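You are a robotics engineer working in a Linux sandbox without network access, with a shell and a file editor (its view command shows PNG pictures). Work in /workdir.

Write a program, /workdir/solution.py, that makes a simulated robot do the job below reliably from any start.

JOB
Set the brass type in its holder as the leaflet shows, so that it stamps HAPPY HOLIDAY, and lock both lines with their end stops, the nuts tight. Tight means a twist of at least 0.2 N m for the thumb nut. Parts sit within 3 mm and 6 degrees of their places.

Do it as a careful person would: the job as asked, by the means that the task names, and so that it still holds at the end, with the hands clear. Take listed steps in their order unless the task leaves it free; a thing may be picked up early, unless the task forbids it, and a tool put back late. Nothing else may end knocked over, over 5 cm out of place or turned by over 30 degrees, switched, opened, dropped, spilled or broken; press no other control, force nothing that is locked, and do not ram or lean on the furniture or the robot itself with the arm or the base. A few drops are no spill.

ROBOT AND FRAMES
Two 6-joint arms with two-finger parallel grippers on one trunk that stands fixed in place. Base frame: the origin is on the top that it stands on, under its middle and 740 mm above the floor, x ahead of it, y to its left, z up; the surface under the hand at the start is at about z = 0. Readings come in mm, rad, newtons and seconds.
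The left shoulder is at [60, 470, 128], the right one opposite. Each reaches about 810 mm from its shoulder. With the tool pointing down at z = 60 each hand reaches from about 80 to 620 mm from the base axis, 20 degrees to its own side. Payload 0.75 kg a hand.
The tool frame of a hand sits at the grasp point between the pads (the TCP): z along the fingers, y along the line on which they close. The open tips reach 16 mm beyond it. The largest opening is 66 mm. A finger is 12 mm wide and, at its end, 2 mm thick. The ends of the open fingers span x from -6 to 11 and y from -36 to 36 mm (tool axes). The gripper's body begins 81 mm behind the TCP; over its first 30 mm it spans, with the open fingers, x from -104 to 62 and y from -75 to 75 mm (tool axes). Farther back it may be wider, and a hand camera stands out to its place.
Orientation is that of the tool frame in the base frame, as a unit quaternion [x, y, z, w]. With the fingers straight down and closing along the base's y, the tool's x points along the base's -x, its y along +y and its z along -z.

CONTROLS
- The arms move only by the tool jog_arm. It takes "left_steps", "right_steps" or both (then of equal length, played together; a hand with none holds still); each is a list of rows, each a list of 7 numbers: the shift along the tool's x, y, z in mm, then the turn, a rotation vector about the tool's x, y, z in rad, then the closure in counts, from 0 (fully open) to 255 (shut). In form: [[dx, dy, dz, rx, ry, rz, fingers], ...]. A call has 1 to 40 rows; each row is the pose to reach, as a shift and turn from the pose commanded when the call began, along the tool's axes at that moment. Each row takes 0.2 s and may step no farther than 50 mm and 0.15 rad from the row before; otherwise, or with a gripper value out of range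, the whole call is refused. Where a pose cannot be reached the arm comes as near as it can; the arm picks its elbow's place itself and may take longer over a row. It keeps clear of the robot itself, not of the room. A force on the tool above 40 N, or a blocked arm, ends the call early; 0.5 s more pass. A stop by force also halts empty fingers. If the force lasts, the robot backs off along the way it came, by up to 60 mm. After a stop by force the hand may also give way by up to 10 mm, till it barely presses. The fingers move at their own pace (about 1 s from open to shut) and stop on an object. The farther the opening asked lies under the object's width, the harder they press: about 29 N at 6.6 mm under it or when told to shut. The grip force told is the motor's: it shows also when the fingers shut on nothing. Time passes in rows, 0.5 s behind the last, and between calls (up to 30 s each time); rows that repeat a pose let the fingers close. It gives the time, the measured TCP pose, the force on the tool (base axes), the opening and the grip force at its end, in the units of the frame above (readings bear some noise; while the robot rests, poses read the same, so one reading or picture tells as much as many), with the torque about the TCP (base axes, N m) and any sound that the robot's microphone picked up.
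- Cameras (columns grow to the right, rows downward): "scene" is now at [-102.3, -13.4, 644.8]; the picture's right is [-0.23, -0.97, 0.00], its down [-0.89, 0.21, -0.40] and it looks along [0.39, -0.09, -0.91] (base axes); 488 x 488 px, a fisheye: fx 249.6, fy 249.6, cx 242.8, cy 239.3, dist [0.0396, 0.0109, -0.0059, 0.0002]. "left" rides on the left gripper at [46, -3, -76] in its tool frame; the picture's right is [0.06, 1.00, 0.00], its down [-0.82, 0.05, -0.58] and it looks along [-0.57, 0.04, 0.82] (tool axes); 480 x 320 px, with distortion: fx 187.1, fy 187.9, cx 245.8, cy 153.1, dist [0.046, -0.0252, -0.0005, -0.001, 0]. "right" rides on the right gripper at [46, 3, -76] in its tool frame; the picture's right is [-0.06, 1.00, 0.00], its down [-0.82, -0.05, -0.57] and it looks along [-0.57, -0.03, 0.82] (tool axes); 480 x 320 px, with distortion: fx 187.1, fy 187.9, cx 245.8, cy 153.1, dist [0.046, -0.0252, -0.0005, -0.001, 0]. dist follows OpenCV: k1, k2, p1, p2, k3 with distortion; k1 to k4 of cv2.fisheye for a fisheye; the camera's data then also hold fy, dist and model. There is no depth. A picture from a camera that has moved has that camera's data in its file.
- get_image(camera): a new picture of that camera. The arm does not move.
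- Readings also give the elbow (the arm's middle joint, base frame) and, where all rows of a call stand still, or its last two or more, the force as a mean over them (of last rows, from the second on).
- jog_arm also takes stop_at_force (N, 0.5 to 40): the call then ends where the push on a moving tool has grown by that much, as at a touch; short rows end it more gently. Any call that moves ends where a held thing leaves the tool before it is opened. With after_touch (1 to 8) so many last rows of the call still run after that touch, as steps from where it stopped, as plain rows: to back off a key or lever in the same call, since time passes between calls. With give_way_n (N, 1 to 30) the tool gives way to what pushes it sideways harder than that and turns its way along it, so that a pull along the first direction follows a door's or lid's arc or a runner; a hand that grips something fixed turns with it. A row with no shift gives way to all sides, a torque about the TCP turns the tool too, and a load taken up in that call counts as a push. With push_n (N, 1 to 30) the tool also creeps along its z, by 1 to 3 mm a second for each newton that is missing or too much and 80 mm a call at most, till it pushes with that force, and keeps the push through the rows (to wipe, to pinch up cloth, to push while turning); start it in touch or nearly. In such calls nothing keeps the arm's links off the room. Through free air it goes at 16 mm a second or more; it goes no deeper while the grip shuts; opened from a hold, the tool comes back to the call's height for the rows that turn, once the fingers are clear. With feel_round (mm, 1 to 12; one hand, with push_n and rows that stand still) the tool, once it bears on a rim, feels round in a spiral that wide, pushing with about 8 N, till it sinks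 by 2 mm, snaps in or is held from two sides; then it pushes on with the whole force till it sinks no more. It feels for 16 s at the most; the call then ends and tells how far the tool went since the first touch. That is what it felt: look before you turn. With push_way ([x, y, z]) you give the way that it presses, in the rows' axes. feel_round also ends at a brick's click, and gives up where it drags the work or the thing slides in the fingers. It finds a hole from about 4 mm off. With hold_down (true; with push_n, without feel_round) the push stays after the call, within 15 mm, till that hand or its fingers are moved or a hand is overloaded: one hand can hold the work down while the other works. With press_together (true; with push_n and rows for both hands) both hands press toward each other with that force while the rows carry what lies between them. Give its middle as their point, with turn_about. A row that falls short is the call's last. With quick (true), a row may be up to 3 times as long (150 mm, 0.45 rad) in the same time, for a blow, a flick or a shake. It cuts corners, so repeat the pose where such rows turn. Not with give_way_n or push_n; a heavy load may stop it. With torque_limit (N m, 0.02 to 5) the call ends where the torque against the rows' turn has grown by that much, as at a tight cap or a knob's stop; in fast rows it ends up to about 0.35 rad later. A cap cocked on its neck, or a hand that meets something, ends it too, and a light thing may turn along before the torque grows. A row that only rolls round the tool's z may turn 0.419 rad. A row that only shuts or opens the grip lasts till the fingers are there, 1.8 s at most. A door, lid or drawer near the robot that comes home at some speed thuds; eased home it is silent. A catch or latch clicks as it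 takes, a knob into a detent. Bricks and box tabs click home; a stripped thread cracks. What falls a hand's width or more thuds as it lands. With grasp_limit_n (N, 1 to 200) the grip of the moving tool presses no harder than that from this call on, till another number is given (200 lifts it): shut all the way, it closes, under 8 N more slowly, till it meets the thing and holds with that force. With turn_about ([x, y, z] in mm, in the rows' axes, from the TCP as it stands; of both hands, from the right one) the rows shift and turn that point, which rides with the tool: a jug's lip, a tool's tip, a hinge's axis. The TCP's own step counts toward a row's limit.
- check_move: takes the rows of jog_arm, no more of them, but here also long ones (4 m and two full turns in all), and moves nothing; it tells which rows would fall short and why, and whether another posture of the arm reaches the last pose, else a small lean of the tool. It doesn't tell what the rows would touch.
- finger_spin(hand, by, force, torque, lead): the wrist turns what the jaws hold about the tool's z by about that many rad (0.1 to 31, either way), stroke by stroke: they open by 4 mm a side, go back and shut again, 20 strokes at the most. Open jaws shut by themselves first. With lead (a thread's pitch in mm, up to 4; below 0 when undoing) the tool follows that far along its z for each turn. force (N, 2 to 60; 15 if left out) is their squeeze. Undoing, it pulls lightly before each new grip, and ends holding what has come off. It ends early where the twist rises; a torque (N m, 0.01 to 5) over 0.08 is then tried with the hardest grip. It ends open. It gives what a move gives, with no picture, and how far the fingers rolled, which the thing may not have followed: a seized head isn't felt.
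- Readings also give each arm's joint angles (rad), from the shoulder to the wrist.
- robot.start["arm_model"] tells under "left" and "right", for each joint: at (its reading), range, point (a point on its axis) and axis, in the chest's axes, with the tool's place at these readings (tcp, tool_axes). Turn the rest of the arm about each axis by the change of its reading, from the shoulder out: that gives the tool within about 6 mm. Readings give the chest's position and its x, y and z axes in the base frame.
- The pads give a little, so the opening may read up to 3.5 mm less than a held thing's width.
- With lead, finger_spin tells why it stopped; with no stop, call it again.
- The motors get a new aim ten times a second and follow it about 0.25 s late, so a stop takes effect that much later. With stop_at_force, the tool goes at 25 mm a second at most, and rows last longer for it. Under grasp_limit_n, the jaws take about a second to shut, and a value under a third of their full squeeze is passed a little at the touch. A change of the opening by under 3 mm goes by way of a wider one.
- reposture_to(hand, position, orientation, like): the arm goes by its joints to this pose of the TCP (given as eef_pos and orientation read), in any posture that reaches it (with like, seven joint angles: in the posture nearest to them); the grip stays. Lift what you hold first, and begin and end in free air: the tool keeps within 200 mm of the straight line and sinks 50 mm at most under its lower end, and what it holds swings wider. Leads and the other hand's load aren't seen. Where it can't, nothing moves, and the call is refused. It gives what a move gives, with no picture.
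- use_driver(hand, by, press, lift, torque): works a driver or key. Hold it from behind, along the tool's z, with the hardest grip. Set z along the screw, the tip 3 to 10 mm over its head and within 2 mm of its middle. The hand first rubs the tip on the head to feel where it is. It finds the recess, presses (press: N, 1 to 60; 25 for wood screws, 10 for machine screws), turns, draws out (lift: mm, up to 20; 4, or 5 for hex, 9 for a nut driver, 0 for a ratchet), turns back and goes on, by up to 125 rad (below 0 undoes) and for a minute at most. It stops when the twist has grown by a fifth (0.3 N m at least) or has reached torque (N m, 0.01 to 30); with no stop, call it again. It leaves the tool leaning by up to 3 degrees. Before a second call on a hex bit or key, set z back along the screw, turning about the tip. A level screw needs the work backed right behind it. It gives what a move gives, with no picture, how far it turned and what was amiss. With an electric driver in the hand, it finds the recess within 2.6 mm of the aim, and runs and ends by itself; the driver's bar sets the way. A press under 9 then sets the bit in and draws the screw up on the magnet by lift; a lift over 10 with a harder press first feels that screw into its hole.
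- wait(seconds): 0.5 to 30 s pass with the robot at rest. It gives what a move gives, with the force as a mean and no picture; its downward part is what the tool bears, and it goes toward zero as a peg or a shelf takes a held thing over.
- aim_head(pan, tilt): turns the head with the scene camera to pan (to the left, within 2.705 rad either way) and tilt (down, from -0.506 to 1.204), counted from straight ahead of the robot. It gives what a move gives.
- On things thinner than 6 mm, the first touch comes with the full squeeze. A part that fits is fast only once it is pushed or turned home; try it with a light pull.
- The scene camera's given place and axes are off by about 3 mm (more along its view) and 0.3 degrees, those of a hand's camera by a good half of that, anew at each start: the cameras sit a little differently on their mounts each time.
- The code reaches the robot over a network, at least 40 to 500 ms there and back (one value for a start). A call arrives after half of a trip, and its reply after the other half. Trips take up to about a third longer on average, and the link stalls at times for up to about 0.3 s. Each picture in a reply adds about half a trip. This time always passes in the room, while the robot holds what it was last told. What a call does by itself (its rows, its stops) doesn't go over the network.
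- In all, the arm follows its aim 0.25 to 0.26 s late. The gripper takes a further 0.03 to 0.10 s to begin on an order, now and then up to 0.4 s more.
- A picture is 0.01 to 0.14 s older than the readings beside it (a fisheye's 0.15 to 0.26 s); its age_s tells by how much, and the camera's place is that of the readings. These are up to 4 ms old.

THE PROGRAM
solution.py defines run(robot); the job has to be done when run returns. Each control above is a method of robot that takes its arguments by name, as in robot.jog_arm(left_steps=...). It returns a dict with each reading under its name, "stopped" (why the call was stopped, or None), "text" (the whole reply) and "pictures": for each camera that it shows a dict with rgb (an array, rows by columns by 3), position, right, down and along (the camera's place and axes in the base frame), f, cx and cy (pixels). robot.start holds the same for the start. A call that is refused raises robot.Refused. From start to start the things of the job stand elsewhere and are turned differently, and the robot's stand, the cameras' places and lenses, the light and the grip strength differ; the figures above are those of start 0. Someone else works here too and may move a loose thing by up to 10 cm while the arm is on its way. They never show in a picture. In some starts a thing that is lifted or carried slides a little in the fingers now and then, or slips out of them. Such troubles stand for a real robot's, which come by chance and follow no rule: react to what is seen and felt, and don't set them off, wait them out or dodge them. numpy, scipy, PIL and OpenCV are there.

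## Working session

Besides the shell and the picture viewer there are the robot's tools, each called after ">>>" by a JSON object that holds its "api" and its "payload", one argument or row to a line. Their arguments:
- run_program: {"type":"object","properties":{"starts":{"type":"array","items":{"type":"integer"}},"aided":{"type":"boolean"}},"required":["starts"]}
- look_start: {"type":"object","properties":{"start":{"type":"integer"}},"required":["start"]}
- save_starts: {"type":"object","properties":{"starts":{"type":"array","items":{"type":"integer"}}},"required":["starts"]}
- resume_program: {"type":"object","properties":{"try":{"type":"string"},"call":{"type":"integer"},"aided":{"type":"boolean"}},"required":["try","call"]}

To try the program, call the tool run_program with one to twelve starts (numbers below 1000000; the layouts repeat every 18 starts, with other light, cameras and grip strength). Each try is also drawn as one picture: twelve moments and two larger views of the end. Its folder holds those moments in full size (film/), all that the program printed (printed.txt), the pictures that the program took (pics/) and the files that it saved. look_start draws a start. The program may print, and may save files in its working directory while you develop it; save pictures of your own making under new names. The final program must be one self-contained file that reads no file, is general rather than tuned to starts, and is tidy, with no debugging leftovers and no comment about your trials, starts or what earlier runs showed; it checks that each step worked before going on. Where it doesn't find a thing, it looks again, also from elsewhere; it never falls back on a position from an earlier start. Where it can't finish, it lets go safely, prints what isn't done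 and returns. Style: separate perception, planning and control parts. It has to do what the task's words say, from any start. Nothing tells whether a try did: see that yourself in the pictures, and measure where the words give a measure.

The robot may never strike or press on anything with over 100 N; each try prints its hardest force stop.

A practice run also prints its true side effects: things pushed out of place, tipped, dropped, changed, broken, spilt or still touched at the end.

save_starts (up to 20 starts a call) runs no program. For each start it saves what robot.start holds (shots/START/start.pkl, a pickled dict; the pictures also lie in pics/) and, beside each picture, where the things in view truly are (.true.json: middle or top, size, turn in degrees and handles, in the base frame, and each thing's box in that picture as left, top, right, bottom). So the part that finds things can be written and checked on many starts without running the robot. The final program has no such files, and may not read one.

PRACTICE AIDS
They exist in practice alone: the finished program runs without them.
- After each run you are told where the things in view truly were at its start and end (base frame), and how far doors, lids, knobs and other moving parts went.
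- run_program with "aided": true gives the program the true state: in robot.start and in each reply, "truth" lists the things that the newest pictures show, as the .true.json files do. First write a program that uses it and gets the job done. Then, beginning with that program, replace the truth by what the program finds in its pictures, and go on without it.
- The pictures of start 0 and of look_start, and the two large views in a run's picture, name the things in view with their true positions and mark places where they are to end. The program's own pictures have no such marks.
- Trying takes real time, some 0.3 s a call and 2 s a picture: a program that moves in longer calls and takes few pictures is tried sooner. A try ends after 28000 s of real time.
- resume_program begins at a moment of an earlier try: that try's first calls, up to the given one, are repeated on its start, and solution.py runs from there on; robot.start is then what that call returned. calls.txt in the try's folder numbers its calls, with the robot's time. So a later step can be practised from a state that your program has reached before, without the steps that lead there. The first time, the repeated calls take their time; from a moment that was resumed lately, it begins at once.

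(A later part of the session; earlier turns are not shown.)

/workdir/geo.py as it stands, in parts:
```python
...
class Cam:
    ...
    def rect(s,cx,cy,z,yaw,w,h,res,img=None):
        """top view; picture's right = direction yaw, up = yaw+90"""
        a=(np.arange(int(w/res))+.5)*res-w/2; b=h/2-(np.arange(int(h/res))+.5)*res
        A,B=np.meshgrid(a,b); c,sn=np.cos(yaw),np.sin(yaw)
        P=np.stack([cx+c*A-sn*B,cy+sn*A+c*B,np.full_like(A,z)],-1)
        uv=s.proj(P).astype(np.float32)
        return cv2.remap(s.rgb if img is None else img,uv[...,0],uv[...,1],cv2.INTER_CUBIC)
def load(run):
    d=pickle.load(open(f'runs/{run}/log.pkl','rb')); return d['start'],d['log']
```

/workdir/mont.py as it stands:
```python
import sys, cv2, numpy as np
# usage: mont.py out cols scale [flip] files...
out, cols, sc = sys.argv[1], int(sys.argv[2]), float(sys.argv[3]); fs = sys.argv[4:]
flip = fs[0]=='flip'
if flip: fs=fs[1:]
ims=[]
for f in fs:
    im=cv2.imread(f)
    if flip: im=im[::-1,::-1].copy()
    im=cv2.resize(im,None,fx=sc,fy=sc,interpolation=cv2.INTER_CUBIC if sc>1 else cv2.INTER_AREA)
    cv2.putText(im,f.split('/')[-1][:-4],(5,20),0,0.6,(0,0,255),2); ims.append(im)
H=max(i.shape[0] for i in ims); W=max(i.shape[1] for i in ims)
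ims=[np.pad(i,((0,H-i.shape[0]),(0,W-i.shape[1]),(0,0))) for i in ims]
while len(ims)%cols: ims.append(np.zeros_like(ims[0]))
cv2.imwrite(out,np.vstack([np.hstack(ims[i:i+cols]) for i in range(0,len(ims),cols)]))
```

View /workdir/v/a.png

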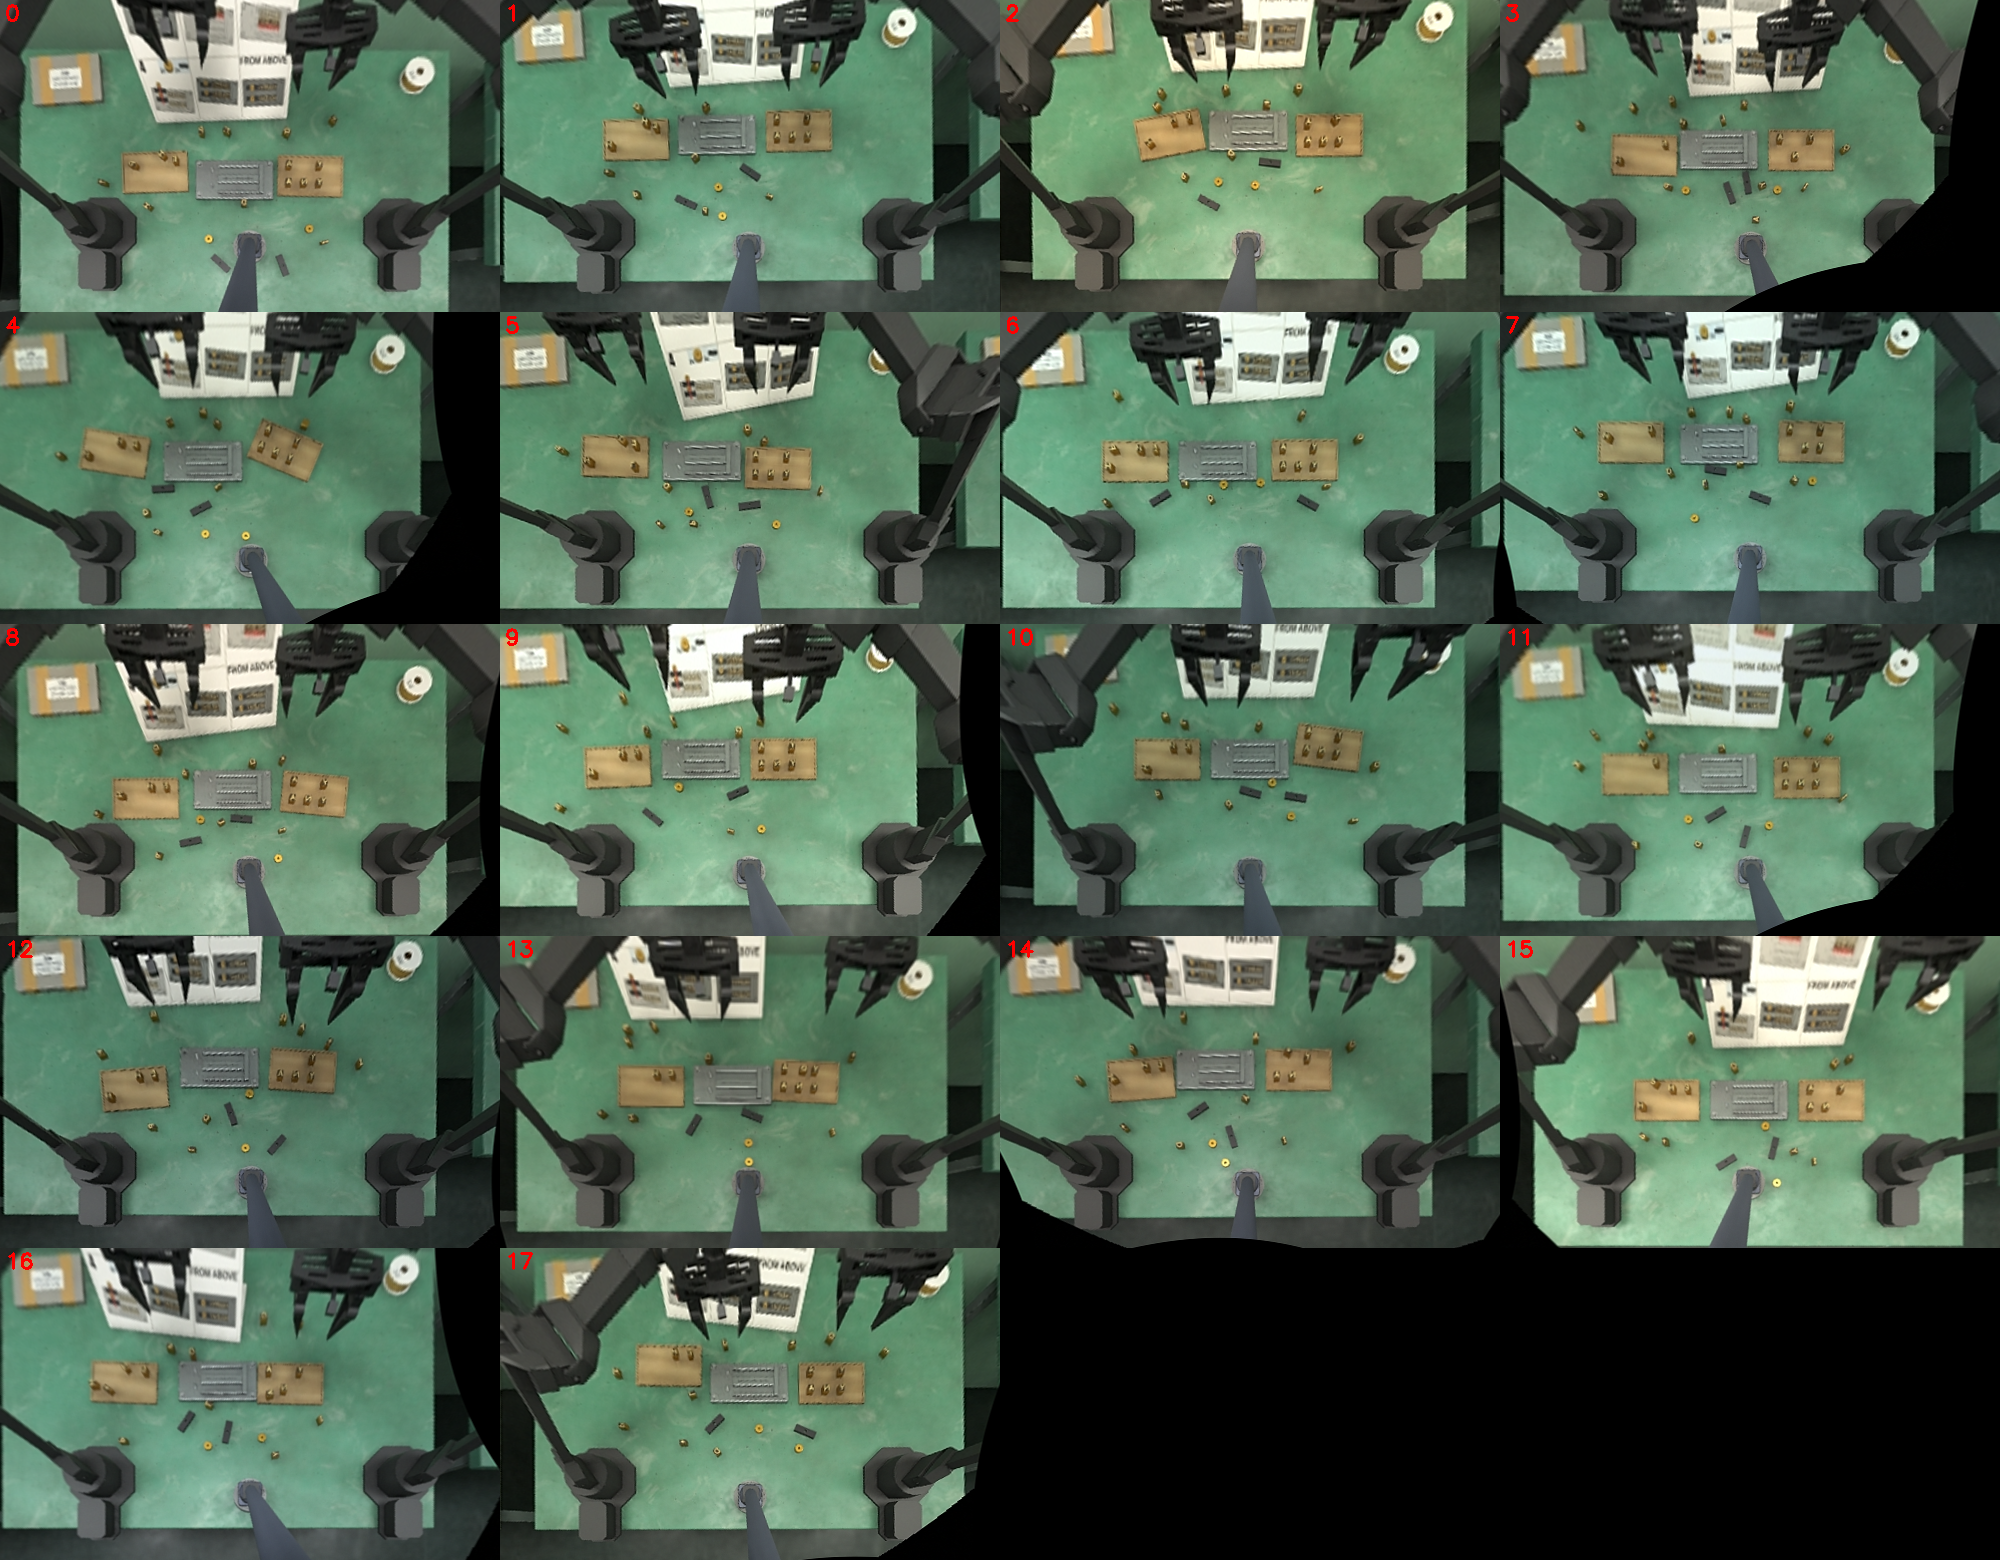

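```bash
cd /workdir && cat > t16.py <<'E'
from geo import *
ims=[]
for s in (1,4,6,10,13,15,16,2):
    st=pickle.load(open(f'shots/{s}/start.pkl','rb')); c=Cam(st['pictures']['scene'])
    im=c.rect(290,30,8,-np.pi/2,1000,460,2)[...].astype(np.float32)+4
    g=im[...,1]>1.25*im[...,0]; ref=np.median(im[g],0); print(s,ref)
    im=im*np.array([90,150,115])/ref; L=np.log(im)
    a=L[...,0]-L[...,1]; b=L[...,2]-(L[...,1]+L[...,0])/2; l=L[...,1]-np.log(150)
    f=lambda x,lo,hi:cv2.applyColorMap(np.clip((x-lo)/(hi-lo)*255,0,255).astype(np.uint8),cv2.COLORMAP_TURBO)
    ims.append(np.hstack([np.clip(im[...,::-1],0,255).astype(np.uint8),f(a,-.6,.4),f(b,-1.4,.2),f(l,-1.2,.4)]))
bar=cv2.applyColorMap(np.tile(np.linspace(0,255,500).astype(np.uint8),(16,4)),cv2.COLORMAP_TURBO)
cv2.imwrite('v/a.png',np.vstack(ims[:6]+[bar]))
E
python3 t16.py
```

```text
1 [102. 153. 120.]
4 [ 88. 131. 102.]
6 [100. 152. 120.]
10 [ 89. 138. 108.]
13 [ 91. 131. 100.]
15 [115. 163. 123.]
16 [ 99. 148. 122.]
2 [121. 168. 122.]
```

View /workdir/v/a.png

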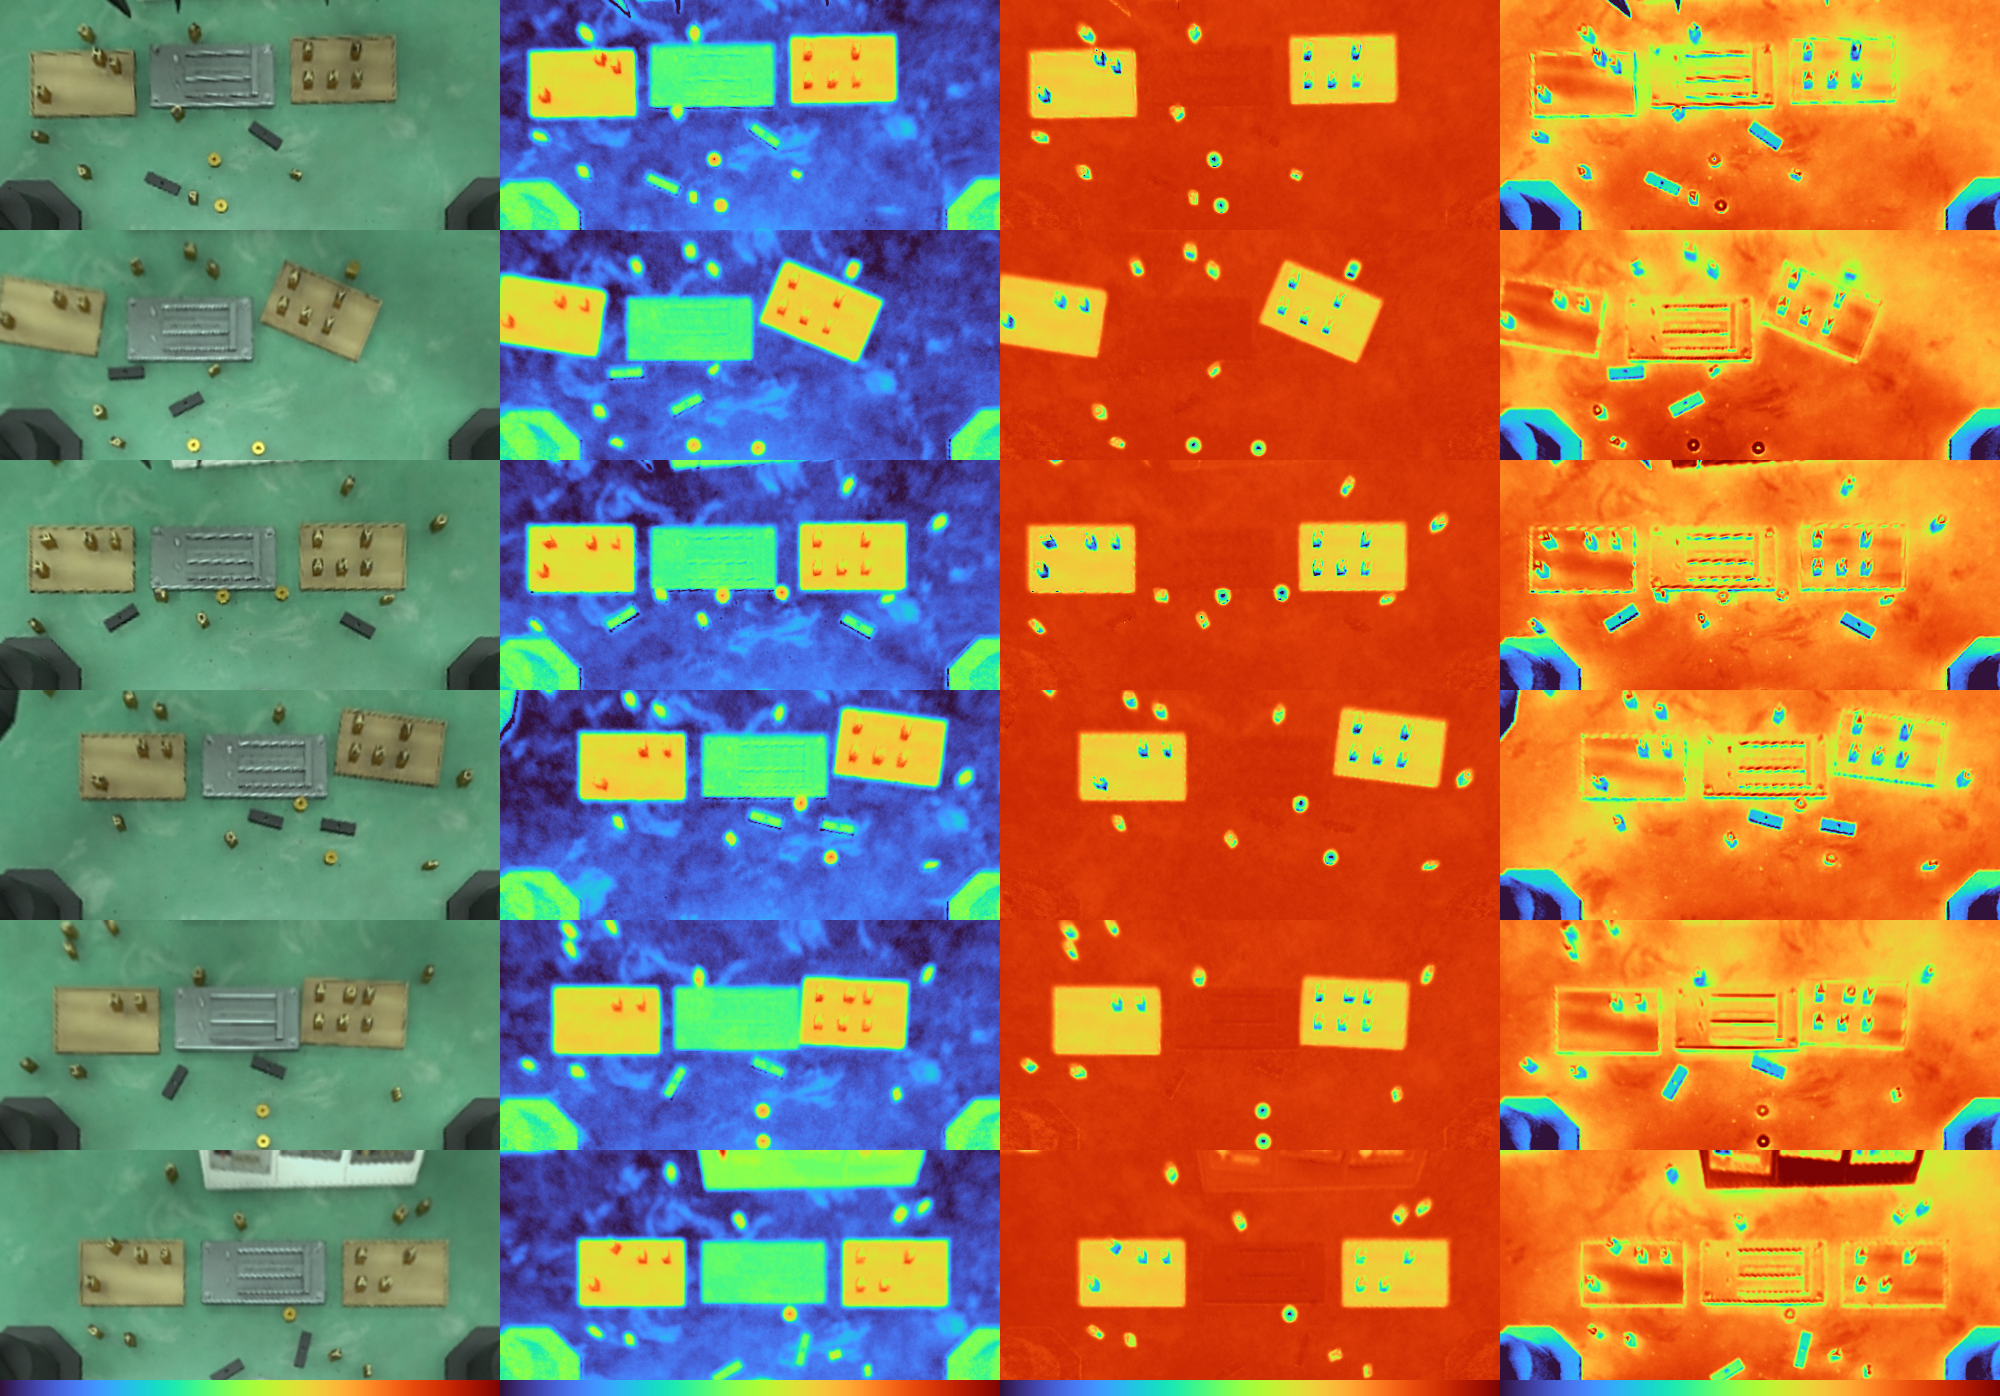

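```bash
cd /workdir && python3 mont.py v/a.png 4 1 runs/006_start4/pics/0{14,16,18,27}_left.png runs/006_start4/pics/0{30,33}_left.png runs/006_start4/pics/0{48,51,53,57,60,62}_right.png $(ls runs/006_start9/pics/*_left.png | sed -n '2,5p')
```

```text
(no output)
```

View /workdir/v/a.png

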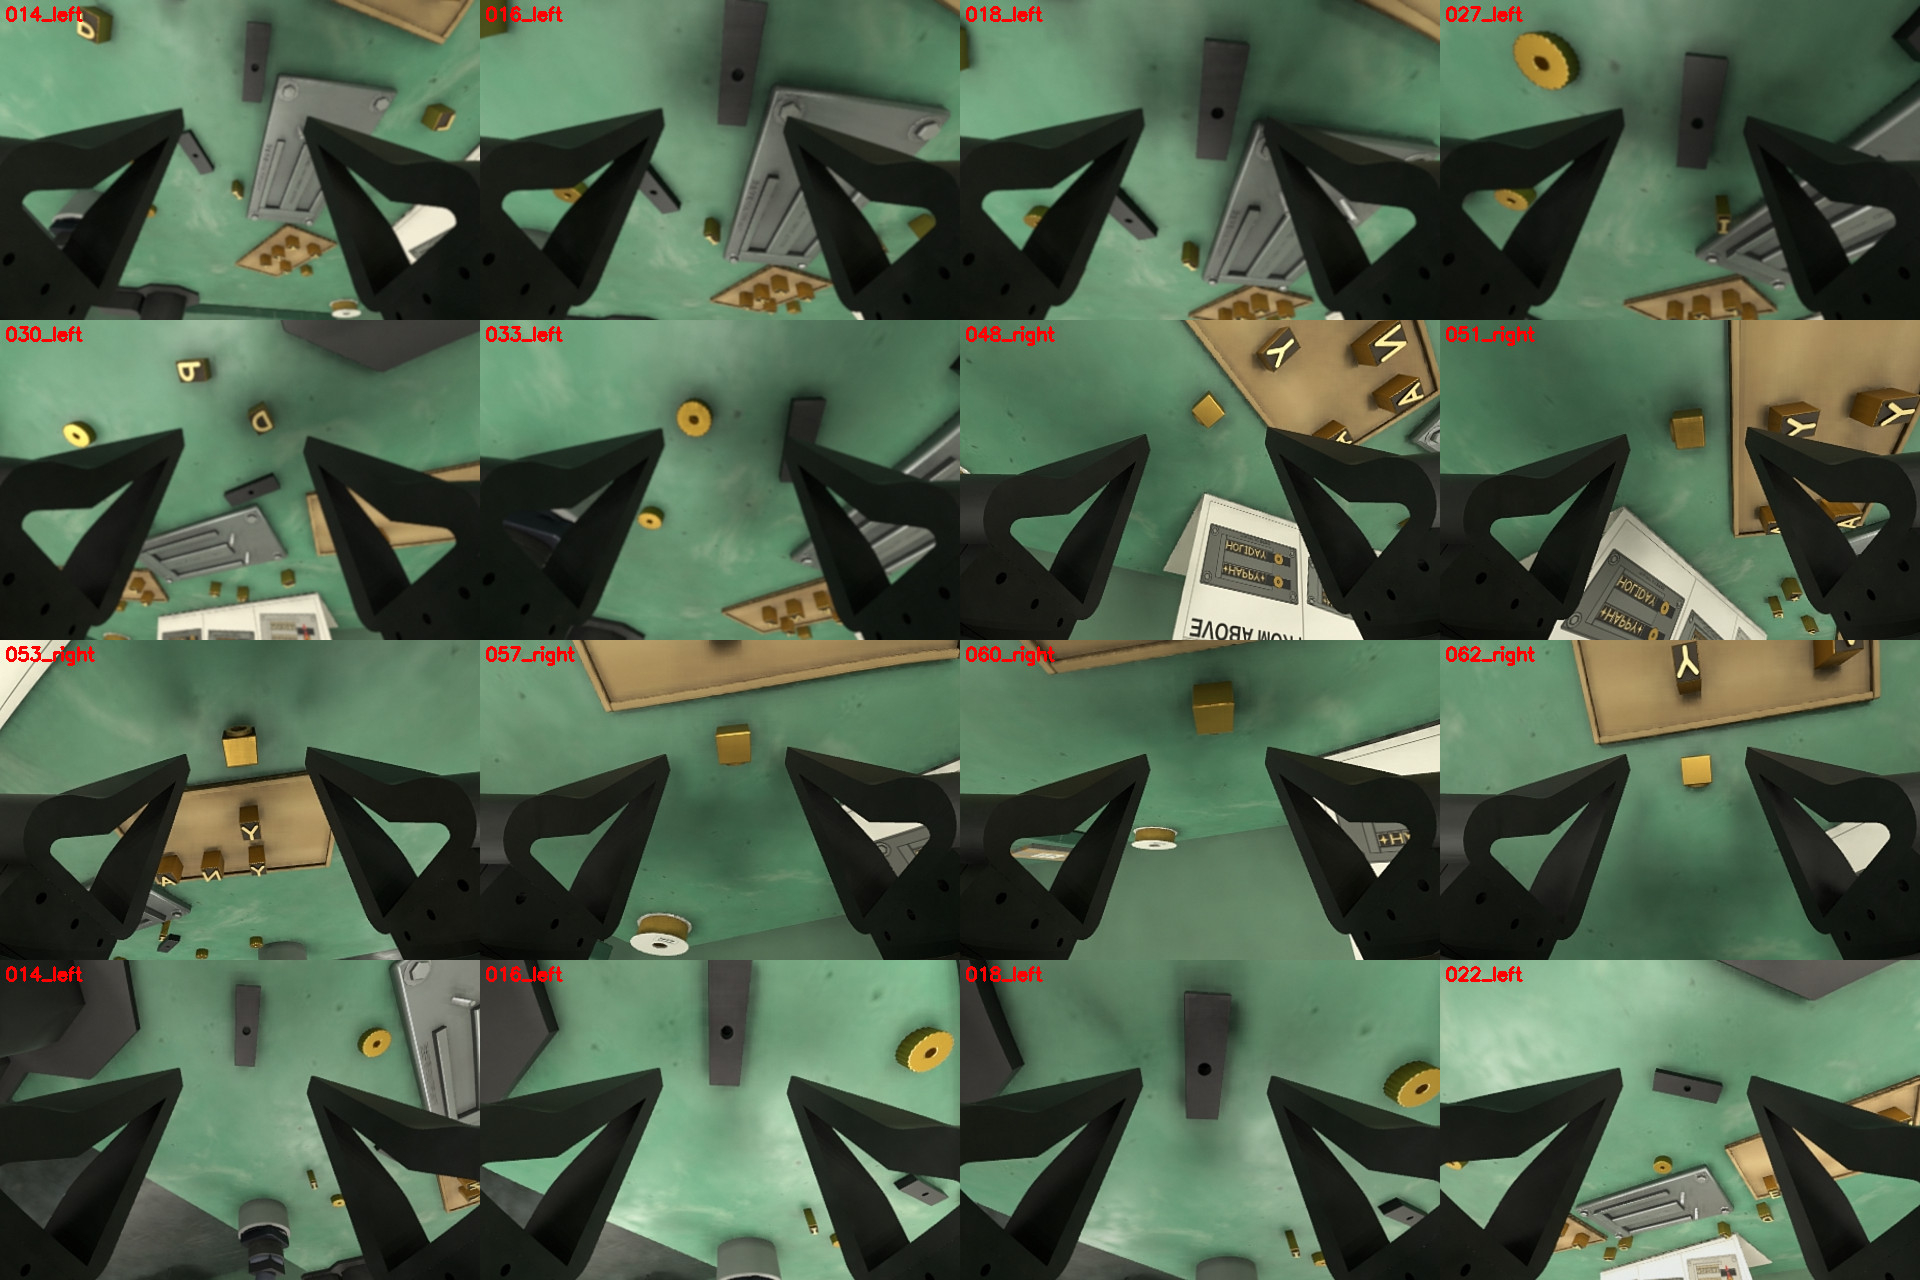

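```bash
cd /workdir && python3 - <<'E'
import cv2,numpy as np
T=[]
for f,x,y in(('053_right',240,105),('048_right',250,90),('051_right',248,108),('060_right',253,68),('062_right',256,132),('027_left',105,60),('027_left',255,122),('053_right',250,185)):
    im=cv2.imread(f'runs/006_start4/pics/{f}.png')[y-40:y+40,x-40:x+40]; im=(255*(im/255.)**.6).astype(np.uint8); T.append(cv2.resize(im,None,fx=5,fy=5,interpolation=cv2.INTER_CUBIC))
cv2.imwrite('v/a.png',np.vstack([np.hstack(T[:4]),np.hstack(T[4:])]))
E
```

```text
(no output)
```

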